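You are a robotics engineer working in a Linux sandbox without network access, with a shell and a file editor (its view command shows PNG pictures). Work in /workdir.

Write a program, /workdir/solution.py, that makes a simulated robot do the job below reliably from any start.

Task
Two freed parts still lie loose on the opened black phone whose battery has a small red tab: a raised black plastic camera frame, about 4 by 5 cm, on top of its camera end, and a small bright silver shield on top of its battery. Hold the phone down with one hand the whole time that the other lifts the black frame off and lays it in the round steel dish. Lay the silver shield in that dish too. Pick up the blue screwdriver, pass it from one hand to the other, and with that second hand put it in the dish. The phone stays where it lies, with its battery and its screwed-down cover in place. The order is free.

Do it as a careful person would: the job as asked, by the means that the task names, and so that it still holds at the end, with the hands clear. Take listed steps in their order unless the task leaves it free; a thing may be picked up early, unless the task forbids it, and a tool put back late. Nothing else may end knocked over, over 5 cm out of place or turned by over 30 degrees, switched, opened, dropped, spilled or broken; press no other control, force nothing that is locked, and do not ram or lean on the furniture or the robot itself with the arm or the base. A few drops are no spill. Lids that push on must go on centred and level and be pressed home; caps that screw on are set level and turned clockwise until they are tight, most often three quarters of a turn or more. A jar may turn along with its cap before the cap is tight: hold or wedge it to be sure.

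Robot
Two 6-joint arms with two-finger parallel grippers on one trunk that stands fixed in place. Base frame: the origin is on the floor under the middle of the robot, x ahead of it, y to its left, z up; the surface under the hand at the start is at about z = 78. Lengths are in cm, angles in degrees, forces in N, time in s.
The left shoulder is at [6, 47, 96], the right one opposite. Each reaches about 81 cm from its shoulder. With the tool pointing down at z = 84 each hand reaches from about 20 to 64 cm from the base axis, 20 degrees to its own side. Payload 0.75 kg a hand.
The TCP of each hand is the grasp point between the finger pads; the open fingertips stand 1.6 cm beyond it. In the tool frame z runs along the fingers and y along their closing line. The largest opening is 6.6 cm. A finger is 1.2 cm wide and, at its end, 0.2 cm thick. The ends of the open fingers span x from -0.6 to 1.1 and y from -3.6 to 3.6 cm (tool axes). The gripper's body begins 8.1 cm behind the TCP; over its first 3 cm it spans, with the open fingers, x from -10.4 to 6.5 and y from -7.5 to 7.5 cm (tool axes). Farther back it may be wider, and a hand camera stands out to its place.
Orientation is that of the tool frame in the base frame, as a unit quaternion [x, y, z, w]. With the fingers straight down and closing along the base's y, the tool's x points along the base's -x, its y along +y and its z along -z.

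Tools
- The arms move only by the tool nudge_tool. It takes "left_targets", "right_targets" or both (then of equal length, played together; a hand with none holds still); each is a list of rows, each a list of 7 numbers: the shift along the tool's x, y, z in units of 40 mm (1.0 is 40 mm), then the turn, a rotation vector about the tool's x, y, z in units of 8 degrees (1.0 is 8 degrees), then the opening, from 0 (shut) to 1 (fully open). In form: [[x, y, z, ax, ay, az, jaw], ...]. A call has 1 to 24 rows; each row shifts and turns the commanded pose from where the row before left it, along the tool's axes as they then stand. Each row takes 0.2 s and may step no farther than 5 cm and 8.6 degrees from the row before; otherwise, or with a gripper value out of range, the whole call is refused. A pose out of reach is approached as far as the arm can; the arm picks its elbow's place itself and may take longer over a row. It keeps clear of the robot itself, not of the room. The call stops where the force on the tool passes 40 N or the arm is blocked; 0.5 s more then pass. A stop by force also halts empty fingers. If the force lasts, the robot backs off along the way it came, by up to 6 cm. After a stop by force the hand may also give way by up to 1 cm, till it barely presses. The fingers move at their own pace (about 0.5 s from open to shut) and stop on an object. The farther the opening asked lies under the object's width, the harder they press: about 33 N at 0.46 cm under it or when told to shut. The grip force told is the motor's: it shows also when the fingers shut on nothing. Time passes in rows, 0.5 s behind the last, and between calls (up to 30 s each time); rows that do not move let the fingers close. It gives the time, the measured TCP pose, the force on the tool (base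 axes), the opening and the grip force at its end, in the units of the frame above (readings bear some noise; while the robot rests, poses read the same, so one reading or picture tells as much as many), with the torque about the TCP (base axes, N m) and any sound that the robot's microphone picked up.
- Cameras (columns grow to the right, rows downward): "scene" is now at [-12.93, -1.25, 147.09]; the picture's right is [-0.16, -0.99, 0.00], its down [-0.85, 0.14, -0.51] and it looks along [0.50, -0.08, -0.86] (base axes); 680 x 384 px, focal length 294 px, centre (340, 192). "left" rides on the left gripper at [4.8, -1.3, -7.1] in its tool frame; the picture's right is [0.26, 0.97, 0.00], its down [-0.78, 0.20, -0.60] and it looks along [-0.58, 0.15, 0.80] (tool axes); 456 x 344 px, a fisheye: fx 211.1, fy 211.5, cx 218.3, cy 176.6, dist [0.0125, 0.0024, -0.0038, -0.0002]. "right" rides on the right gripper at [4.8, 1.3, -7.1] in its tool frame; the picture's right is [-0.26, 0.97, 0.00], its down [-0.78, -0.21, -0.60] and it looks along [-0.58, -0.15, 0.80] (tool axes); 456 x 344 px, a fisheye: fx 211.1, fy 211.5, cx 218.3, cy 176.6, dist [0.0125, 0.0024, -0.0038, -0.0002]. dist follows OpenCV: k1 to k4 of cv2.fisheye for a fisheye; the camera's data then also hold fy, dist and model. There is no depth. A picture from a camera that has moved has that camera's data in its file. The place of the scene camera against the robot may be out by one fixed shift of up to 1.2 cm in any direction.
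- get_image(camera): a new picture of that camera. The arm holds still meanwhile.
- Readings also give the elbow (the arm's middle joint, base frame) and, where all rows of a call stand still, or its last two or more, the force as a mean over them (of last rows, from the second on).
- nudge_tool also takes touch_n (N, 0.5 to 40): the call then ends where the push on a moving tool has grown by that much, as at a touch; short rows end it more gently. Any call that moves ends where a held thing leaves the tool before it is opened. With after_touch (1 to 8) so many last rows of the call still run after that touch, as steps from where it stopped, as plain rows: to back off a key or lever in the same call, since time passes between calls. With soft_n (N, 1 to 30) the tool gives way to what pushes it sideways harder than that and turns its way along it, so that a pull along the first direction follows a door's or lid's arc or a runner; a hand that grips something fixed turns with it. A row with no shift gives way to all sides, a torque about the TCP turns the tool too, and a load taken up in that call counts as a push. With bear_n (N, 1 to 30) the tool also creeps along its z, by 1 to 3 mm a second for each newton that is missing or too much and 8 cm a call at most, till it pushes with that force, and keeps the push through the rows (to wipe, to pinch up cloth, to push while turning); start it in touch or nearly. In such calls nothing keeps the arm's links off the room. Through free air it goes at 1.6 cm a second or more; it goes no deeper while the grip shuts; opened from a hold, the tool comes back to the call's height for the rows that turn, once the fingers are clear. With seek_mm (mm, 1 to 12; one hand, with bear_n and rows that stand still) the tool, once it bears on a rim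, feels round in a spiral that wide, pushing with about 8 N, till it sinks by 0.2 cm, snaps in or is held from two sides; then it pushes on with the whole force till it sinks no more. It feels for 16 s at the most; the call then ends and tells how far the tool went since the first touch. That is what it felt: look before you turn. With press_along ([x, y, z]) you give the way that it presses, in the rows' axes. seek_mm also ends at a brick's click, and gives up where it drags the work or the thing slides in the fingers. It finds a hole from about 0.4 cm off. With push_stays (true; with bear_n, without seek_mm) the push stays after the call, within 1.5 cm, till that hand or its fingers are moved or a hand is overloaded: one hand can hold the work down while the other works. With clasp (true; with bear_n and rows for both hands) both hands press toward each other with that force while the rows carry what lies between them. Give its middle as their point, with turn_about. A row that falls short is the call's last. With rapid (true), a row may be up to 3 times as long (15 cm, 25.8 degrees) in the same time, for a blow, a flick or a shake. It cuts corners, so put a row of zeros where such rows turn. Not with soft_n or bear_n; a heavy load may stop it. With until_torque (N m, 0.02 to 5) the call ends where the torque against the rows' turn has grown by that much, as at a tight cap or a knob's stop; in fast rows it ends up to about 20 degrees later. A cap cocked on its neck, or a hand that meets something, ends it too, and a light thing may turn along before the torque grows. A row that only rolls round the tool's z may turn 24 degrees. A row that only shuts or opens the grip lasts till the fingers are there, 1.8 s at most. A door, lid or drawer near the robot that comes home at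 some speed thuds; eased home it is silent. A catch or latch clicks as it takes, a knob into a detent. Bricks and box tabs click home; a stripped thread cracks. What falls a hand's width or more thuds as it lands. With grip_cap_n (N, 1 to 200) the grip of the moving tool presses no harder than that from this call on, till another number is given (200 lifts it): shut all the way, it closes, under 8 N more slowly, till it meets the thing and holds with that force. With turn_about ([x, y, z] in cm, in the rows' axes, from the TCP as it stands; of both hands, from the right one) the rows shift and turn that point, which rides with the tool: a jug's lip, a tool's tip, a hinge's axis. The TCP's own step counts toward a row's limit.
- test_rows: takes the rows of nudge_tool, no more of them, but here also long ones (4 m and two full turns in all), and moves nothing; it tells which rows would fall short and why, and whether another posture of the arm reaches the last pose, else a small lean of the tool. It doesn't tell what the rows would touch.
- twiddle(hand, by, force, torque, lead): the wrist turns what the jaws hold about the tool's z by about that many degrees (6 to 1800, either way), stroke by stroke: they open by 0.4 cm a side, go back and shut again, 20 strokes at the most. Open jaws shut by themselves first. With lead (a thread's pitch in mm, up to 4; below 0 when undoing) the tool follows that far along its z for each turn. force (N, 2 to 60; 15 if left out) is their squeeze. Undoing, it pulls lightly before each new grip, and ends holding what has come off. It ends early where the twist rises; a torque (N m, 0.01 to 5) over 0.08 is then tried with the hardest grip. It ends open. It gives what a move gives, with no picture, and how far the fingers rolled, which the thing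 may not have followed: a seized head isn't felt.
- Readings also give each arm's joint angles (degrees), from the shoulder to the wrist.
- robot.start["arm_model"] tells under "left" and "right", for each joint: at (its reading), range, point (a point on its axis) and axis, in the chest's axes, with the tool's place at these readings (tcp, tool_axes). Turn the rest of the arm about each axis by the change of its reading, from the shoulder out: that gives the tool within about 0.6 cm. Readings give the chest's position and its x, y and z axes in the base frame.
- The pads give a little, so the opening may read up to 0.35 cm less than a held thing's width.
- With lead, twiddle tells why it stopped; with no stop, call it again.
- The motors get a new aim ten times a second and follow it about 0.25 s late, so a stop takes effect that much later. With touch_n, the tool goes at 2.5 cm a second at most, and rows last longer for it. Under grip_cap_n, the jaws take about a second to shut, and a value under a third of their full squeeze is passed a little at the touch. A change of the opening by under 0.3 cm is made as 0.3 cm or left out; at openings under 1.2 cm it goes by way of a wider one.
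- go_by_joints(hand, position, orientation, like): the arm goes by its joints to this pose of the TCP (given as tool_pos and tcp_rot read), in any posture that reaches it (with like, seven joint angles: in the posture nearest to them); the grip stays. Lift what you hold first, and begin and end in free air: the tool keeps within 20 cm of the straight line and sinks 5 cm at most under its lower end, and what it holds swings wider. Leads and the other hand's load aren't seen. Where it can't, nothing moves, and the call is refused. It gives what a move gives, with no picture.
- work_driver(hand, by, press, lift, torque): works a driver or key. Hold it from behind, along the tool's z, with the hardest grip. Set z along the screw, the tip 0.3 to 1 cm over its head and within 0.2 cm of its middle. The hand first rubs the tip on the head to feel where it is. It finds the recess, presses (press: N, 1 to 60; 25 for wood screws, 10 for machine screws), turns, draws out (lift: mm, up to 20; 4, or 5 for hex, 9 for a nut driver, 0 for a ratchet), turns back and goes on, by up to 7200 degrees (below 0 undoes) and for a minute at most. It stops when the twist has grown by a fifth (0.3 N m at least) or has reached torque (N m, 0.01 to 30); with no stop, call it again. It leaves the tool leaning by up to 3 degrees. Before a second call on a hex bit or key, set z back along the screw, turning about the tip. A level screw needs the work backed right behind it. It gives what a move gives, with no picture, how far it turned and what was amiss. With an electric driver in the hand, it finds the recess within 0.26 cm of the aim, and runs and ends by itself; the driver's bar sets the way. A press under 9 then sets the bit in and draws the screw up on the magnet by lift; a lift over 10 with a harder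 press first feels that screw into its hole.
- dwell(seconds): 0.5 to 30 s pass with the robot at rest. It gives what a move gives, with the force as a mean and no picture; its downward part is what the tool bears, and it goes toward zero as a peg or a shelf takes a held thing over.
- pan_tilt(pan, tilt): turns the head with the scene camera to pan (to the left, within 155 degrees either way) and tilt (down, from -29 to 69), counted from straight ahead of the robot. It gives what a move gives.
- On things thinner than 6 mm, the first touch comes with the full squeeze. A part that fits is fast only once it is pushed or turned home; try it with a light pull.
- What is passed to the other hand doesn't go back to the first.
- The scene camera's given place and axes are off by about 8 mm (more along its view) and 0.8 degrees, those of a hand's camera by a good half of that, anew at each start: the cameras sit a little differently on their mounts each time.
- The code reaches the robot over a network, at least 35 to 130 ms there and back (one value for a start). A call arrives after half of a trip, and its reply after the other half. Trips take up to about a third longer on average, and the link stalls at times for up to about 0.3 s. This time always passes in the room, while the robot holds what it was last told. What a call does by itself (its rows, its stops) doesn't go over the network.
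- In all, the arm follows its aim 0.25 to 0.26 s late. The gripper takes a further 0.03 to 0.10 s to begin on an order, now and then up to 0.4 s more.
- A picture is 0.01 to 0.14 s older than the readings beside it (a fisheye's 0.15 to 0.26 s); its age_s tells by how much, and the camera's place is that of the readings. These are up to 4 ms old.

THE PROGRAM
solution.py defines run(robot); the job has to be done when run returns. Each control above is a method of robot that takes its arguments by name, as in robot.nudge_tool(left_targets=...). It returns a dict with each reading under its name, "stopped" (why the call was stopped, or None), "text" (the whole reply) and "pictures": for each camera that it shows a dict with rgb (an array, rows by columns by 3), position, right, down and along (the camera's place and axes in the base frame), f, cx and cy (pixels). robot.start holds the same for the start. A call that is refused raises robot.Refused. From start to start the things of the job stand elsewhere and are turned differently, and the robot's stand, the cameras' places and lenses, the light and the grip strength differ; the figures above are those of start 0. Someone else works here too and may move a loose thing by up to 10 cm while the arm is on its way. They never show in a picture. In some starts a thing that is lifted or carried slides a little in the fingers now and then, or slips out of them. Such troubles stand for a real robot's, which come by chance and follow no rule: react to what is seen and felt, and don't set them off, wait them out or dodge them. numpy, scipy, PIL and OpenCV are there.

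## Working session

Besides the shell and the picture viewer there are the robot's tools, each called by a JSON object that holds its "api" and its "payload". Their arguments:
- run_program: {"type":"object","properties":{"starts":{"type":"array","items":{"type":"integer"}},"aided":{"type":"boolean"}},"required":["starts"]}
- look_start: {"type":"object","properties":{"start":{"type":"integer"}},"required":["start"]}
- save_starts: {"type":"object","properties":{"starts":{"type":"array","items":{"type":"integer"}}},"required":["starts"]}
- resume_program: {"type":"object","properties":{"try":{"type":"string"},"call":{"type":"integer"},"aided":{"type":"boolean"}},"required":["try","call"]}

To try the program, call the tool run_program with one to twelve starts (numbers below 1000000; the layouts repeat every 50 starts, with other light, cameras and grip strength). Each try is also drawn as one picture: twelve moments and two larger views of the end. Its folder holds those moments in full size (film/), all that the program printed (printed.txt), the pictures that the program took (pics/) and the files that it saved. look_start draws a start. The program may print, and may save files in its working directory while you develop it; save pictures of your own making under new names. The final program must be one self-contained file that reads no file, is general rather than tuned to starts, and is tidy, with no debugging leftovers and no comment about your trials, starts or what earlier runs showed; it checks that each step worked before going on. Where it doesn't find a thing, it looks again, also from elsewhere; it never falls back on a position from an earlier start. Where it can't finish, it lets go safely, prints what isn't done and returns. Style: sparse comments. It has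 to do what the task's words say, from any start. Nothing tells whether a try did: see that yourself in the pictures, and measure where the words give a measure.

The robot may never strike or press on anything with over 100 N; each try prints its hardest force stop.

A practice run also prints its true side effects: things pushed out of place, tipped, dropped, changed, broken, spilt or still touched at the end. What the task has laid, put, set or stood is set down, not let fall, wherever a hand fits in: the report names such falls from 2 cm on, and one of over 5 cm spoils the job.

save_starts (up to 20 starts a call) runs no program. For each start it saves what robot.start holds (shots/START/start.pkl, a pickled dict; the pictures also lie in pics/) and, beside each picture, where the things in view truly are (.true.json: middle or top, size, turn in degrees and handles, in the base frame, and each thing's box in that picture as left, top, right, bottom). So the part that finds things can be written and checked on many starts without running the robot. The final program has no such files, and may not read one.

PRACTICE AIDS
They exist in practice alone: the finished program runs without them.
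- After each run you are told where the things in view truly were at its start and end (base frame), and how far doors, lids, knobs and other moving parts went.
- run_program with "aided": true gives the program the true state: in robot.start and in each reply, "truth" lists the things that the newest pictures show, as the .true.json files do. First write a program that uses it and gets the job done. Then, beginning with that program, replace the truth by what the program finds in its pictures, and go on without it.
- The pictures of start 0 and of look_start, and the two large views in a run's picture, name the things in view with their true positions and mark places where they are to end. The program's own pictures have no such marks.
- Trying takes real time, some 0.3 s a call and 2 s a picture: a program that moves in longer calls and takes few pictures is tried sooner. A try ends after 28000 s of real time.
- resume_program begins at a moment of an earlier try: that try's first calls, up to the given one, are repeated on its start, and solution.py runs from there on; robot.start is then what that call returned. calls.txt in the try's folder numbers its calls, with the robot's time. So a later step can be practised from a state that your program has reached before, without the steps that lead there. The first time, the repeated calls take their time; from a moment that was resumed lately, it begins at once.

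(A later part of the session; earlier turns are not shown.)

```bash
cd /workdir && ls runs | tail -20 && wc -l src/*.py && cat build.sh && cat src/00_base.py src/30_arm.py
```

```text
018_start0
018_start5
018_start7
018_start9
019_start9
020_start1
020_start10
020_start11
020_start12
020_start2
020_start6
020_start7
020_start8
021_start0
021_start10
022_start8
023_start0
023_start12
023_start6
023_start8
  227 src/00_base.py
   81 src/10_fingers.py
  101 src/20_phone.py
   54 src/22_dish.py
  137 src/24_things.py
  251 src/30_arm.py
  216 src/35_bench.py
  383 src/40_job.py
 1450 total
#!/bin/bash
# build.sh [experiment.py] : debug build;  build.sh final : without debugging lines
cd /workdir
if [ "$1" = final ]; then cat src/*.py | grep -v '# DEBUG$' > solution.py
else cat src/*.py $1 dev/debug.py > solution.py; fi
python3 -m py_compile solution.py
"""Clear the loose parts off the opened phone and hand the screwdriver over into the dish.

Lengths are in cm and angles in degrees. Poses are 4 x 4 matrices; the pose of a hand is
that of the middle of its fingertip edge, with the tool's axes.
"""
import collections
import functools
import itertools

import cv2
import numpy as np
from numpy.linalg import inv, norm
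from scipy.ndimage import map_coordinates
from scipy.optimize import least_squares, linprog
from scipy.spatial import ConvexHull, KDTree
from scipy.spatial.transform import Rotation

TABLE = 78.0
UP = np.array([0.0, 0.0, 1.0])
FLAT = np.array([1.0, 1.0, 0.0])
MAX_OPENING = 6.6
TIP = np.array([0.27, 0.0, 1.6])
TIP_HALF_WIDTH = 0.48
LENS_ANGLE = 1.08
WOOD = np.array([0.63, 0.485, 0.39])


class Trouble(Exception):
    """A step did not work out."""


# ---------------------------------------------------------------- geometry

def combinations(*ranges):
    """One array for each range, such that together they run through all combinations."""
    return [values.ravel() for values in np.meshgrid(*ranges)]


def turn(axes, *angles):
    angles = np.stack(np.broadcast_arrays(*angles), -1)
    matrices = Rotation.from_euler(axes, angles.reshape(-1, len(axes)), degrees=True).as_matrix()
    return matrices.reshape(*angles.shape[:-1], 3, 3)


def pose(place=(0, 0, 0), axes=np.eye(3)):
    matrix = np.zeros(np.broadcast_shapes(np.shape(place)[:-1], axes.shape[:-2]) + (4, 4))
    matrix[..., :3, :3], matrix[..., :3, 3], matrix[..., 3, 3] = axes, place, 1
    return matrix


def small_move(x):
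    return pose(x[:3], Rotation.from_rotvec(x[3:], degrees=True).as_matrix())


def apply(matrix, points):
    """One pose applied to any points, or a row of poses to one point."""
    if matrix.ndim > 2:
        return matrix[:, :3, :3] @ np.asarray(points, float) + matrix[:, :3, 3]
    return np.asarray(points, float) @ matrix[:3, :3].T + matrix[:3, 3]


def shifted(matrix, offset):
    return pose(offset) @ matrix


def raised(matrix, height):
    return shifted(matrix, UP * height)


def backed(hand, distance):
    return hand @ pose(-UP * distance)


def twist(a, b):
    """Rotation vector from the axes of pose a to those of b, in a's axes."""
    return Rotation.from_matrix(a[:3, :3].T @ b[:3, :3]).as_rotvec(degrees=True)


def gap(a, b):
    return norm(a[:3, 3] - b[:3, 3]), norm(twist(a, b))


def heading(vector):
    return np.degrees(np.arctan2(vector[1], vector[0]))


def unit(vector):
    return vector / norm(vector, axis=-1, keepdims=True)


def across(vector):
    """Length as seen from above."""
    return np.hypot(vector[..., 0], vector[..., 1])


def best_first(costs):
    order = np.argsort(costs)
    return order[np.isfinite(costs[order])]


def hand_axes(yaw=0.0, pitch=0.0, roll=0.0):
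    """Fingers down, the camera behind; pitch swings the fingertips ahead, roll to the left."""
    return turn('ZXY', yaw, roll, 180 - pitch)


def tips_on(spot, axes):
    """The hand whose fingertip edge rests on a spot with its lower corner."""
    edge = axes[..., 0]
    return pose(spot + edge * TIP_HALF_WIDTH * np.clip(8 * edge[..., 2:], -1, 1), axes)


# ---------------------------------------------------------------- cameras

def contrast(rgb, first, second):
    return (rgb[..., first] - rgb[..., second]) / (rgb[..., first] + rgb[..., second] + 0.1)


def ramp(value, zero, one):
    return np.clip((value - zero) / (one - zero), 0, 1)


def balanced(rgb):
    """The picture without its camera's exposure and colour cast, judged by the wood."""
    wood = (np.abs(contrast(rgb, 0, 2) - 0.27) < 0.15) & (contrast(rgb, 0, 1) > 0.04) & (rgb[..., 0] > 0.3)
    return rgb * (WOOD / np.median(rgb[wood], axis=0)).astype(np.float32) if wood.sum() > 500 else rgb


class View:
    """A picture with the pose of its camera (x right, y down, z ahead)."""

    def __init__(self, picture, camera=None):
        self.picture = picture
        self.rgb = balanced(np.asarray(picture['rgb'], np.float32) / 255)
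        self.focal = np.array([picture['f'], picture.get('fy', picture['f'])])
        self.centre = np.array([picture['cx'], picture['cy']])
        self.fisheye = picture['dist'] if picture.get('model') == 'fisheye' else None
        if camera is None:
            axes = np.array([picture['right'], picture['down'], picture['along']]).T
            camera = pose(picture['position'], Rotation.from_matrix(axes).as_matrix())
        self.camera = camera
        rows, columns = np.indices(self.rgb.shape[:2])
        off_centre = np.hypot(columns - self.centre[0], rows - self.centre[1]) / self.focal[0]
        self.free = (off_centre < (np.inf if self.fisheye is None else LENS_ANGLE)).astype(np.float32)

    def stretch(self, angle):
        return np.polyval([*self.fisheye[::-1], 1], angle ** 2)

    def project(self, points, camera=None):
        q = apply(inv(self.camera if camera is None else camera), points)
        if self.fisheye is None:
            return q[..., :2] / np.maximum(q[..., 2:], 1e-3) * self.focal + self.centre
        radius = np.hypot(q[..., 0], q[..., 1]) + 1e-9
        angle = np.minimum(np.arctan2(radius, q[..., 2]), 1.5)
        return q[..., :2] * (angle * self.stretch(angle) / radius)[..., None] * self.focal + self.centre

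    def rays(self, pixels):
        m = (np.asarray(pixels, float) - self.centre) / self.focal
        radius = norm(m, axis=-1, keepdims=True) + 1e-9
        angle = np.arctan(radius) if self.fisheye is None else radius
        if self.fisheye is not None:
            for _ in range(5):
                angle = radius / self.stretch(angle)
        return np.concatenate([m * np.sin(angle) / radius, np.cos(angle)], -1) @ self.camera[:3, :3].T

    def on_level(self, points, z):
        """Where the lines of sight through the points reach a height."""
        eye = self.camera[:3, 3]
        return eye + (points - eye) * (z - eye[2]) / (points[..., 2:] - eye[2])

    def sample(self, points, camera=None):
        """Colours at a grid of points, and whether each is in free view."""
        u, v = np.moveaxis(self.project(points, camera).astype(np.float32), -1, 0)
        return cv2.remap(self.rgb, u, v, cv2.INTER_LINEAR), cv2.remap(self.free, u, v, cv2.INTER_LINEAR)


def plane_grid(half_x, half_y, cell):
    x, y = np.meshgrid(np.arange(-half_x, half_x + 1e-6, cell), np.arange(-half_y, half_y + 1e-6, cell))
    return np.stack([x, y, np.zeros_like(x)], -1)


def blur(image, sigma):
    return cv2.GaussianBlur(image.astype(np.float32), (0, 0), sigma)


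def correlate(image, seen, template):
    """Normalised correlation over the seen pixels only."""
    def total(a, b):
        return cv2.matchTemplate(a.astype(np.float32), b.astype(np.float32), cv2.TM_CCORR)

    ones = np.ones_like(template)
    count = total(seen, ones) + 1e-3
    mean_i, mean_t = total(image * seen, ones) / count, total(seen, template) / count
    spread_i = total(image ** 2 * seen, ones) / count - mean_i ** 2
    spread_t = total(seen, template ** 2) / count - mean_t ** 2
    score = (total(image * seen, template) / count - mean_i * mean_t) / np.sqrt(np.maximum(spread_i * spread_t, 1e-6))
    return score * np.minimum(1, count / (0.4 * template.size))


def find_edges(image, pixels, normals, reach):
    """The steepest rise in brightness along each normal, and its height."""
    steps = np.arange(-reach - 1, reach + 1.01, 0.25)
    line = pixels[:, None] + normals[:, None] * steps[:, None]
    values = map_coordinates(image, [line[..., 1], line[..., 0]], order=1, mode='nearest')
    rise = values[:, 8:] - values[:, :-8]
    best = np.clip(rise.argmax(1), 1, rise.shape[1] - 2)
    before, peak, after = (rise[np.arange(len(rise)), best + k] for k in (-1, 0, 1))
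    fraction = np.clip(0.5 * (before - after) / np.minimum(before - 2 * peak + after, -1e-9), -1, 1)
    return pixels + normals * (steps[best + 4] + 0.25 * fraction)[:, None], peak


def fit_outline(image, free, outline, leeway, reaches, least_rise):
    """Fit the parameters of outline(x) to edges. Also gives the share of seen points that agree."""
    x = np.zeros(len(leeway))
    for reach in reaches:
        edges, rise = find_edges(image, *outline(x), reach)
        seen = map_coordinates(free, edges[:, ::-1].T, order=0) > 0.5
        clear = seen & (rise > least_rise)

        def misfit(x):
            pixels, normals = outline(x)
            return np.r_[((edges - pixels) * normals).sum(1) * clear, x / leeway]

        fit = least_squares(misfit, x, loss='cauchy', f_scale=max(reach / 10, 0.4), x_scale=leeway)
        x = fit.x
    return x, np.sum(clear & (np.abs(fit.fun[:len(clear)]) < 1.0)) / max(seen.sum(), 0.35 * len(seen))


# ---------------------------------------------------------------- the arms

class Arm:
    """One arm. Its readings are off, so it keeps a correction that the hand camera updates."""

    def __init__(self, robot, name):
        self.robot, self.name = robot, name
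        self.side = 1 if name == 'left' else -1
        self.partner = self.exit = None
        model = robot.start['arm_model'][name]
        shoulder, elbow, wrist, tcp = np.array([*(model['point'][i] for i in (1, 3, 5)), model['tcp']])
        self.shoulder = shoulder + robot.start['chest position']
        self.upper, self.fore = norm(elbow - shoulder), norm(wrist - elbow)
        self.wrist = -TIP - UP * norm(tcp - wrist)
        self.slip, self.lean, self.spin = np.zeros(3), np.eye(3), np.eye(3)
        # Each joint stays behind its command by a sag and, along its way, by a friction term.
        self.lag = np.array([[0, 0.15], [-0.68, 1.05], [0.3, 0.45], [0.08, 0.12], [-0.27, 0.25], [0.03, 0.2]])
        self.doubt = np.tile(np.diag([0.03, 0.015]), (6, 1, 1))
        self.read(robot.start)
        self.command = self.reading
        self.adrift = False
        self.jaw = MAX_OPENING
        self.load = self.held = self.width = None
        view = View(robot.start['pictures'][name])
        given = inv(self.reading) @ view.camera
        mount, quality = fit_mount(view, given, self.opening)
        self.mount = mount if quality > 0.6 else given
        say('mount', name, round(quality, 2))  # DEBUG

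    # ------------------------------------------------------------ where it is

    def read(self, reply):
        axes = Rotation.from_quat(reply[self.name + '_tcp_rot']).as_matrix()
        self.reading = pose(reply[self.name + '_tool_pos'], axes) @ pose(TIP)
        self.opening = reply[self.name + '_grip_width']
        self.force = np.array(reply.get(self.name + '_mean force', reply[self.name + '_wrist_force']))  # DEBUG

    def note(self, reply):
        """Take in a reply for both arms; raises Trouble if it tells of a stop or a lost load."""
        trouble = reply['stopped']
        for arm in (self, self.partner):
            arm.read(reply)
            if reply['stopped']:
                arm.command = arm.reading
            if arm.load and arm.opening < arm.width - 0.45:
                trouble = f'the {arm.load.name} slipped out of the {arm.name} hand'
                arm.let_go()
        if trouble:
            raise Trouble(trouble)

    def let_go(self):
        self.load.guess = (self.pose @ self.held)[:3, 3]
        self.load = None

    @property
    def pose(self):
        return pose(self.reading[:3, 3] + self.slip, self.lean @ self.reading[:3, :3] @ self.spin)

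    @property
    def place(self):
        return self.pose[:3, 3]

    def points(self):
        """The hand and its load, in the hand's frame."""
        points = hand_points(round(self.opening, 1))
        return np.r_[points, apply(self.held, self.load.body)] if self.load else points

    def space(self):
        return KDTree(apply(self.pose, self.points()))

    def as_read(self, target):
        return pose(target[..., :3, 3] - self.slip, self.lean.T @ target[..., :3, :3] @ self.spin.T)

    def correct(self, true_pose):
        self.slip = true_pose[:3, 3] - self.reading[:3, 3]
        self.lean = Rotation.from_rotvec(np.cross(self.reading[:3, 2], true_pose[:3, 2])).as_matrix()
        self.spin = (self.lean @ self.reading[:3, :3]).T @ true_pose[:3, :3]

    def look(self):
        self.note(self.robot.dwell(seconds=0.5))
        view = View(self.robot.get_image(camera=self.name)['pictures'][self.name], self.pose @ self.mount)
        for part in hand_parts(self.opening)[:4]:
            hide(view, apply(self.pose, part))
        keep(self.name, view, self)  # DEBUG
        return view

    # ------------------------------------------------------------ its joints

    def joints(self, hand):
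        """Waist, upper arm from upright, elbow, and the wrist's roll, bend and roll."""
        x, y, z = (apply(hand, self.wrist) - self.shoulder).T
        out = np.hypot(x, y)
        a, b = self.upper, self.fore
        span = np.clip(np.hypot(out, z), abs(a - b) + 1, a + b - 1e-6)
        at_shoulder, elbow = np.degrees(np.arccos([(a * a + span * span - b * b) / (2 * a * span),
                                                   (span * span - a * a - b * b) / (2 * a * b)]))
        waist, lean = heading((x, y)), heading((z, out)) - at_shoulder
        m = (turn('YZ', 90 - lean - elbow, -waist) @ hand[..., :3, :3] @ turn('y', -90)).T
        return np.array([waist, lean, elbow, heading((-m[0, 2], m[0, 1])),
                         np.degrees(np.arccos(np.clip(m[0, 0], -1, 1))), heading((m[2, 0], m[1, 0]))])

    def hand_at(self, joints):
        waist, lean, elbow = joints[:3]
        forearm = turn('ZY', waist, lean + elbow - 90)
        axes = forearm @ turn('XYX', *joints[3:]) @ turn('y', 90)
        wrist = self.shoulder + self.upper * turn('ZY', waist, lean)[:, 2] + self.fore * forearm[:, 0]
        return pose(wrist - axes @ self.wrist, axes)

    def effort(self, target):
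        """0 where the arm holds the pose at ease, 4 at its limits and infinite beyond them."""
        _, lean, elbow, roll, bend, spin = self.joints(self.as_read(target))
        strain = np.max([0 * lean, (lean - 66) / 12, (56 - elbow) / 32, (elbow - 140) / 20, (abs(roll) - 70) / 60,
                         (35 - bend) / 23, (bend - 105) / 15, (abs(spin) - 145) / 22], axis=0)
        return np.where(strain < 1, 4 * strain ** 2 + (spin / 250) ** 2, np.inf)

    def drawn_in(self, hand):
        out = apply(hand, self.wrist) - self.shoulder
        return shifted(hand, -unit(out) * max(0, norm(out) - (self.upper + self.fore - 1)))

    def path(self, start, end, step):
        """Straight for the fingertips, while the hand turns as its joints would turn it."""
        first, last = self.joints(start), self.joints(end)
        length, angle = gap(start, end)
        count = int(np.ceil(max(length / step, angle / 6, np.abs(last - first).max() / 6, 1)))
        return [self.drawn_in(pose(start[:3, 3] + (end[:3, 3] - start[:3, 3]) * share,
                                   self.hand_at(first + (last - first) * share)[:3, :3]))
                for share in np.arange(1, count + 1) / count]

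    def commands(self, path):
        """Poses to command so that the joints, for all their friction, follow the path."""
        anchor = self.joints(self.reading)
        lead = self.joints(self.command) - anchor
        lead = np.clip(lead, self.lag @ [1, -1], self.lag @ [1, 1])
        way = np.zeros(6)
        result = []
        for point in path:
            joints = self.joints(point)
            moving = np.abs(joints - anchor) > 0.06
            way[moving] = np.sign(joints - anchor)[moving]
            lead[moving] = (self.lag[:, 0] + way * self.lag[:, 1])[moving]
            anchor[moving] = joints[moving]
            result.append(self.hand_at(joints + lead))
        return result, way

    def learn_lag(self, before, way):
        after = self.joints(self.reading)
        if self.adrift:
            self.command = pose(self.hand_at(after + self.lag[:, 0] + way * self.lag[:, 1])[:3, 3], self.command[:3, :3])
            self.doubt[:, 0, 0] += 0.05
            self.adrift = False
            return
        lag = np.clip(self.joints(self.command) - after, -3, 3)
        for j in np.flatnonzero((after - before) * way > 0.15):
            row = np.array([1, way[j]])
            self.doubt[j] += np.diag([0.003, 0.0005])
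            gain = self.doubt[j] @ row / (row @ self.doubt[j] @ row + 0.06)
            self.lag[j] += gain * (lag[j] - row @ self.lag[j])
            self.doubt[j] -= np.outer(gain, row @ self.doubt[j])

    # ------------------------------------------------------------ moving

    def play(self, commands, rest=0, **options):
        poses = [self.command]
        for goal in commands:
            start = poses[-1]
            length, angle = gap(start, goal)
            count = int(np.ceil(max(length / 4.4, angle / 8.2, 1)))
            poses += [pose(start[:3, 3] + (goal[:3, 3] - start[:3, 3]) * k / count,
                           start[:3, :3] @ Rotation.from_rotvec(twist(start, goal) * k / count, True).as_matrix())
                      for k in range(1, count + 1)]
        poses += poses[-1:] * rest
        for first in range(0, len(poses) - 1, 24):
            part = poses[first:first + 25]
            tools = [p @ pose(-TIP) for p in part]
            rows = [[*(inv(a) @ b)[:3, 3] / 4, *twist(a, b) / 8, self.jaw / MAX_OPENING] for a, b in zip(tools, tools[1:])]
            try:
                reply = self.robot.nudge_tool(**{self.name + '_targets': np.round(rows, 5).tolist()}, **options)
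            except self.robot.Refused as refusal:
                raise Trouble(f'a move was refused: {refusal}') from refusal
            self.command = part[-1]
            self.note(reply)
            if 'as far as the arm can' in reply['text']:
                self.command = self.reading
                raise Trouble(f'the {self.name} arm fell short')

    def move(self, *targets, step=2.5, free=True):
        """Through the targets, to the last one. In free air it learns the joints' lag."""
        path = [self.reading]
        for target in targets:
            path += self.path(path[-1], self.drawn_in(self.as_read(target)), step)
        before = self.joints(self.reading)
        commands, way = self.commands(path[1:])
        self.play(commands, rest=2)
        say('move', self.name, 'to', targets[-1][:3, 3], 'off', self.place - targets[-1][:3, 3], round(gap(self.pose, targets[-1])[1], 1), 'F', self.force, 'w', self.opening, 'effort', self.effort(targets[-1]).round(2))  # DEBUG
        if free:
            self.learn_lag(before, way)

    def back_out(self):
        """Leave a tight place the way it came."""
        way, self.exit = self.exit, None
        if way is not None:
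            self.move(way, step=0.8)

    def settle(self, target, within=0.25, step=1.0):
        """Move to a target, and again while the fingertips are off it."""
        for _ in range(3):
            self.move(target, step=step)
            if across(self.place - target[:3, 3]) < within and abs(self.place[2] - target[2, 3]) < 2 * within:
                return

    def leaning(self, hand, angle):
        """Shoulder and elbow turned on as a load from above would turn them: about 5 N a degree."""
        return self.hand_at(self.joints(hand) + angle * np.array([0, 1, 0.3, 0, 0, 0]))

    def touch_down(self, target):
        """Lower the fingertips to a surface near the target's height, until they bear on it lightly."""
        self.move(raised(target, 0.05), step=0.3, free=False)
        for _ in range(5):
            before = self.place[2]
            self.play([self.leaning(self.command, share) for share in (0.25, 0.5)], rest=1)
            say('press', self.name, self.place - target[:3, 3], 'F', self.force)  # DEBUG
            if before - self.place[2] < 0.2:
                return
        raise Trouble('the fingertips met nothing')

    def keep_pressing(self, force):
        way = unit(self.leaning(self.reading, 1)[:3, 3] - self.reading[:3, 3]) @ self.reading[:3, :3]
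        self.adrift = True
        self.play([], 5, bear_n=force, push_stays=True, press_along=way.round(4).tolist())
        say('bear', self.name, self.place, self.force)  # DEBUG

    def set_jaw(self, opening, squeeze=20):
        self.jaw = float(np.clip(opening, 0, MAX_OPENING))
        for _ in range(4):
            before = self.opening
            self.play([], 4, grip_cap_n=squeeze)
            if abs(self.opening - self.jaw) < 0.2 or abs(self.opening - before) < 0.05:
                break
        say('jaw', self.name, opening, self.opening)  # DEBUG

    def grasp(self, thing, held, width):
        """Shut on a thing and check that the fingers stop at its width."""
        self.set_jaw(0, thing.squeeze)
        if not -0.3 < self.opening - width < 0.45:
            found = self.opening
            self.set_jaw(width + 1.2)
            raise Trouble(f'the {self.name} hand missed the {thing.name} (opening {found} cm)')
        self.load, self.held, self.width = thing, held, self.opening
        thing.pose, thing.laid = None, False
```

```bash
cd /workdir && cat src/40_job.py
```

```text
# ---------------------------------------------------------------- the job

BENCH_MIDDLE = pose((42, 0, PHONE_TOP))
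CARRY_LEVEL = RIM_LEVEL + 1.8
ATTEMPTS = 12


class Job:
    def __init__(self, robot):
        self.robot = robot
        self.arms = left, right = Arm(robot, 'left'), Arm(robot, 'right')
        left.partner, right.partner = right, left
        self.bench = Bench()
        self.holder = self.taker = None
        self.anchored = False

    # ------------------------------------------------------------ getting about

    def travel(self, arm, target):
        """Back out, then up, across and down, high enough to clear everything."""
        arm.back_out()
        points, other = arm.points(), arm.partner.space()
        for level in CARRY_LEVEL + np.array([0, 2, 5, 9, 14]):
            over = [raised(end, max(0, level - apply(end, points)[:, 2].min())) for end in (arm.pose, target)]
            if self.bench.dish is None or all(self.bench.room(step, points, other) > 0.7 for step in arm.path(*over, 2)):
                return arm.move(*over, target)
        raise Trouble(f'no free way for the {arm.name} hand')

    def park(self, arm):
        rest = pose((28, 30 * arm.side, 100), hand_axes())
        if gap(arm.pose, rest)[0] > 5:
            self.travel(arm, rest)

    # ------------------------------------------------------------ looking

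    def overviews(self):
        for arm in self.arms:
            self.park(arm)
        for pan, tilt in ((0, 50), (-12, 56), (12, 44)):
            self.robot.pan_tilt(pan=pan, tilt=tilt)
            view = View(self.robot.get_image(camera='scene')['pictures']['scene'])
            keep('scene', view)  # DEBUG
            yield view

    def survey(self):
        bench = self.bench
        for view in self.overviews():
            phone, _ = search_phone(view, BENCH_MIDDLE, 24, range(-180, 180, 6))
            phone, phone_quality = search_phone(view, phone, 1, range(-5, 6))
            dish, dish_quality = search_dish(view, BENCH_MIDDLE[:3, 3], 30)
            say('survey', phone[:3, 3], heading(phone[:3, 0]), phone_quality, dish, dish_quality)  # DEBUG
            if min(phone_quality, dish_quality) > 0.55:
                bench.phone, bench.dish = phone, dish
                bench.frame.guess, bench.shield.guess = apply(phone, [(*FRAME_SEAT, 0), (*SHIELD_SEAT, 0)])
                return
        raise Trouble('the phone or the dish was not found')

    def survey_driver(self):
        bench = self.bench
        for view in self.overviews():
            found, score = bench.driver.match(view, bench.phone, 30, range(0, 180, 10), 0.25, functools.partial(bench.backdrop, bench.driver))
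            say('survey driver', found[:3, 3], score, verdict(bench, bench.driver, found))  # DEBUG
            if score > 1:
                return found[:3, 3]
        return bench.free_spot()

    def look(self, arm):
        view = arm.look()
        for part in hand_parts(arm.partner.opening):
            hide(view, apply(arm.partner.pose, part), 5)
        return view

    def fix_on_phone(self, arm, view):
        """Correct the arm's pose by the phone's markings, or the phone's if that is not where it was."""
        bench = self.bench
        for reach, yaws in ((4, range(-12, 13, 4)), (12, range(-45, 46, 5))):
            camera, quality = align_phone(view, search_phone(view, bench.phone, reach, yaws)[0])
            say('phone quality', round(quality, 2))  # DEBUG
            if quality > 0.8:
                break
        else:
            return False
        hand = camera @ inv(arm.mount)
        turned = heading((arm.pose @ inv(bench.phone @ hand))[:3, 0])
        if abs(turned) > 12:
            bench.phone = bench.phone @ pose(axes=turn('z', turned))
        offset = (arm.place - apply(bench.phone, hand[:3, 3])) * FLAT
        if not self.anchored or across(offset - arm.slip) > 3.5:
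            bench.phone = shifted(bench.phone, offset)
            if not self.anchored and across(offset) < 4.5:
                bench.move_dish(bench.dish + offset)
            self.anchored = True
        old = arm.pose  # DEBUG
        arm.correct(bench.phone @ hand)
        say('fix', arm.name, 'shift', arm.place - old[:3, 3], twist(old, arm.pose), 'slip', arm.slip, 'at', hand[:3, 3], 'phone', bench.phone[:2, 3])  # DEBUG
        return True

    def fix_on_dish(self, arm, view):
        """Correct the arm's height and lean by the dish's rim, and the dish's place by the arm."""
        for reach, least in ((3, 0.55), (14, 0.7)):
            dish, match = search_dish(view, self.bench.dish, reach)
            camera, quality = align_dish(view, dish)
            hand = camera @ inv(arm.mount)
            say('dish quality', round(match, 2), round(quality, 2), 'dz', round(hand[2, 3] - arm.place[2], 2), twist(arm.pose, hand))  # DEBUG
            if min(match, quality) > least and abs(hand[2, 3] - arm.place[2]) < 2 and gap(hand, arm.pose)[1] < 8:
                break
        else:
            return False
        offset = (arm.place - hand[:3, 3]) * FLAT
        self.bench.move_dish(dish + offset)
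        arm.correct(shifted(hand, offset))
        say('fix', arm.name, 'slip', arm.slip, 'dish', self.bench.dish)  # DEBUG
        return True

    def observe(self, arm, landmark=None):
        """A picture, with the arm's pose corrected by whatever is near, or None if it lacks a given landmark."""
        view = self.look(arm)
        if arm.load:
            hide(view, apply(arm.pose @ arm.held, arm.load.body), 5)
        if landmark:
            if not landmark(arm, view):
                return None
        else:
            if across(arm.place - self.bench.phone[:3, 3]) < 16 and not self.bench.in_dish(arm.place):
                self.fix_on_phone(arm, view)
                view.camera = arm.pose @ arm.mount
            if across(arm.place - self.bench.dish) < 11:
                self.fix_on_dish(arm, view)
        view.camera = arm.pose @ arm.mount
        return view

    def hover(self, arm, landmark, target):
        """Go to target(), which depends on a landmark, until a look from there confirms it."""
        for _ in range(4):
            self.travel(arm, target())
            if not self.observe(arm, landmark):
                self.travel(arm, shifted(arm.pose, (-5, 0, 8)))
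                self.observe(arm, landmark)
            elif across(target()[:3, 3] - arm.place) < 2.5:
                return
        raise Trouble(f'the {arm.name} hand lost sight of the phone or the dish')

    def visit(self, arm, spot):
        hand = self.bench.viewpoint(arm, spot)
        if hand is not None:
            self.travel(arm, hand)
            return self.observe(arm)

    def find(self, arm, thing):
        """Look where it should be, then round about."""
        bench = self.bench
        ring = thing.guess + turn('z', np.arange(0, 360, 90)) @ (9, 0, 0)
        arm.set_jaw(MAX_OPENING)
        thing.pose = None
        for spot in (thing.guess, bench.dish, bench.phone[:3, 3], *ring):
            view = self.visit(arm, spot)
            if view and bench.search(view, thing, spot, 11):
                return
        raise Trouble(f'the {thing.name} was not found')

    # ------------------------------------------------------------ holding the phone

    def hold_phone(self, arm):
        bench = self.bench
        _, hand = bench.holding(arm)
        if hand is None:
            raise Trouble('there is no room to hold the phone')
        hold = inv(bench.phone) @ hand
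        say('hold', arm.name, hold[:3, 3], angles(hand), arm.joints(hand))  # DEBUG
        arm.set_jaw(MAX_OPENING)
        self.hover(arm, self.fix_on_phone, lambda: raised(bench.phone @ hold, 6))
        arm.exit = arm.pose
        arm.move(raised(bench.phone @ hold, 2.5))
        if not self.observe(arm, self.fix_on_phone) or across(arm.place - apply(bench.phone, hold[:3, 3])) > 2:
            raise Trouble('the phone has moved')
        arm.set_jaw(0, 15)
        arm.settle(raised(bench.phone @ hold, 1.2))
        arm.exit = raised(arm.pose, 2)
        arm.touch_down(bench.phone @ hold)
        arm.keep_pressing(4)
        if gap(arm.pose, bench.phone @ hold)[0] > 0.9:
            raise Trouble('the fingertips are not on the phone')
        self.holder = arm

    def release_phone(self):
        arm, self.holder = self.holder, None
        if arm:
            self.park(arm)

    # ------------------------------------------------------------ picking up

    def pickers(self, thing):
        """The arms that may pick a thing up, the handier first."""
        def stretch(arm):
            layer = arm.partner if thing is self.bench.driver else arm
            return (0.75 * max(0, across(thing.guess - arm.shoulder) - 50) ** 2
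                    + max(0, across(self.bench.dish - layer.shoulder) - 62) ** 2)

        if thing is self.bench.driver and self.taker:
            return [self.taker]
        return sorted(self.arms, key=lambda arm: np.inf if arm is self.holder else stretch(arm))

    def choose_grasp(self, arm, thing):
        bench = self.bench
        if thing is bench.driver and not self.taker:
            takings = bench.taking(arm.partner)
            cost, grasp = bench.picking(arm, thing, thing.giving_grips, lambda held, _: bench.meeting(arm, held, takings)[0])
        else:
            cost, grasp = bench.picking(arm, thing, thing.grips, lambda held, width: bench.laying(arm, thing, held, width + 0.7)[0])
        say('grasp', arm.name, thing.name, round(cost, 1), grasp)  # DEBUG
        return grasp if np.isfinite(cost) else None

    def fetch(self, thing):
        bench = self.bench
        if thing.guess is None:
            thing.guess = self.survey_driver()
        for arm in self.pickers(thing):
            if arm is self.holder:
                self.release_phone()
            if not self.holder:
                self.park(arm.partner)
            self.find(arm, thing)
            if thing is bench.frame and not self.holder:
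                self.visit(arm, bench.dish)
                self.hold_phone(arm.partner)
            grasp = self.choose_grasp(arm, thing)
            if grasp:
                self.pick(arm, thing, grasp)
                return arm
        raise Trouble(f'neither hand can take the {thing.name} where it lies')

    def pick(self, arm, thing, grasp):
        bench = self.bench

        def short_of(distance):
            return shifted(bench.pinch(thing, grasp)[0], grasp.way_out * distance)

        def look_again(reach):
            if not bench.track(self.observe(arm), thing, thing.pose, reach):
                raise Trouble(f'the {thing.name} is no longer where it was')

        arm.jaw = grasp.opening
        self.travel(arm, short_of(6))
        look_again(2.5)
        arm.exit = short_of(6)
        arm.move(short_of(2.5), step=1.5)
        look_again(1.2)
        arm.settle(short_of(1.3))
        look_again(0.8)
        arm.jaw = min(grasp.opening, grasp.width + 1.2)
        arm.settle(short_of(1.1), 0.2)
        arm.touch_down(short_of(0))
        self.look(arm)  # DEBUG
        held = inv(arm.pose) @ thing.pose
        arm.grasp(thing, pose(held[:3, 3] * [1, 0, 1], held[:3, :3]), grasp.width)
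        arm.exit = shifted(arm.pose, grasp.way_out * 6)
        arm.back_out()

    # ------------------------------------------------------------ handing over

    def sight_driver(self, arm, guess, leeway):
        found, quality = self.bench.driver.align(self.look(arm), guess, leeway * np.array([1, 1, 1, 5, 5]))
        say('driver from', arm.name, 'moved', (inv(guess) @ found)[:3, 3], twist(guess, found), 'quality', round(quality, 2), 'in hand', (inv(arm.pose) @ found)[:3, 3], verdict(self.bench, self.bench.driver, found))  # DEBUG
        if quality < 0.55:
            raise Trouble(f'the {arm.name} hand does not see the screwdriver')
        return found

    def hand_over(self, giver):
        bench, taker = self.bench, giver.partner
        _, driver, grip = bench.meeting(giver, giver.held, bench.taking(taker))
        if grip is None:
            raise Trouble('the hands cannot meet')
        say('meeting', driver[:3, 3], angles(driver @ inv(giver.held)), angles(driver @ grip), grip[:3, 3], grip[:3, 2])  # DEBUG
        self.travel(giver, driver @ inv(giver.held))
        driver = giver.pose @ giver.held
        taker.set_jaw(4)
        self.travel(taker, backed(driver @ grip, 7))
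        taker.exit = taker.pose
        for distance, leeway in ((4, 1.5), (2, 0.6), (0, 0.3)):
            driver = self.sight_driver(taker, driver, leeway)
            taker.settle(backed(driver @ grip, distance))
        driver = self.sight_driver(taker, driver, 0.3)
        taker.settle(driver @ grip, 0.2)
        taker.grasp(bench.driver, inv(taker.pose) @ driver, 1.0)
        giver.load, giver.exit, taker.exit = None, backed(giver.pose, 5), None
        self.taker = taker
        giver.set_jaw(3)
        self.park(giver)
        return taker

    # ------------------------------------------------------------ laying down

    def lay(self, arm):
        bench, thing, opening = self.bench, arm.load, arm.width + 0.7

        def plan():
            cost, hand = bench.laying(arm, thing, arm.held, opening)
            if hand is None:
                raise Trouble(f'the {arm.name} hand cannot reach into the dish')
            say('lay', round(cost, 1), angles(hand), (hand @ arm.held)[:3, 3] - bench.dish * FLAT, arm.joints(hand))  # DEBUG
            return hand

        over_dish = shifted(raised(plan(), 5.5), -bench.dish)
        self.hover(arm, self.fix_on_dish, lambda: shifted(over_dish, bench.dish))
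        if thing is bench.driver:
            arm.held = inv(arm.pose) @ self.sight_driver(arm, arm.pose @ arm.held, 0.3)
        hand, dish = plan(), bench.dish
        arm.exit = raised(hand, 6)
        arm.move(raised(hand, 5.5), raised(hand, 2.5), step=1.2)
        if self.observe(arm, self.fix_on_dish) and across(bench.dish - dish) > 1.5:
            raise Trouble('the dish has moved')
        hand = shifted(hand, bench.dish - dish)
        arm.settle(raised(hand, 1.3))
        arm.move(raised(hand, -0.1), step=0.3, free=False)
        self.look(arm)  # DEBUG
        released = arm.pose @ arm.held
        arm.let_go()
        arm.set_jaw(opening)
        arm.exit = raised(arm.pose, 6)
        arm.back_out()
        view = self.observe(arm)
        if not bench.track(view, thing, released, 2) and not bench.search(view, thing, bench.dish, 5):
            self.find(arm, thing)
        if not bench.in_dish(thing.guess):
            raise Trouble(f'the {thing.name} is not in the dish')
        thing.laid = True

    def set_down(self, arm):
        """Leave a load that cannot be delivered on the bare bench."""
        hand = self.bench.viewpoint(arm, self.bench.free_spot())
        if hand is None:
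            raise Trouble(f'there is no place for the {arm.load.name}')
        hand = raised(hand, TABLE - apply(hand, arm.points())[:, 2].min())
        self.travel(arm, raised(hand, 2))
        arm.move(hand, step=0.3, free=False)
        arm.let_go()
        arm.set_jaw(arm.width + 1.5)

    # ------------------------------------------------------------ the whole

    def deliver(self, thing):
        """One go at getting a thing into the dish from wherever it is now."""
        if self.bench.phone is None:
            self.survey()
        arm = next((arm for arm in self.arms if arm.load is thing), None) or self.fetch(thing)
        if thing is self.bench.driver and not self.taker:
            arm = self.hand_over(arm)
        self.lay(arm)

    def recover(self):
        self.arms[0].note(self.robot.dwell(seconds=1))
        for arm in self.arms:
            if arm is not self.holder:
                arm.back_out()

    def tidy_up(self):
        for arm in self.arms:
            if arm.load:
                self.set_down(arm)
        self.release_phone()
        for arm in self.arms:
            self.park(arm)

    def persist(self, step, attempts):
        for attempt in range(attempts):
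            try:
                if attempt:
                    self.recover()
                return step()
            except Trouble as trouble:
                say('TROUBLE', trouble)  # DEBUG
                print(f'Trouble: {trouble}.')

    def run(self):
        for thing in self.bench.things:
            self.persist(functools.partial(self.deliver, thing), ATTEMPTS)
            self.persist(self.tidy_up, 3)
        left_over = [thing.name for thing in self.bench.things if not thing.laid]
        print('Not in the dish: ' + ', '.join(left_over) if left_over else 'All three things lie in the dish.')


def run(robot):
    Job(robot).run()
```

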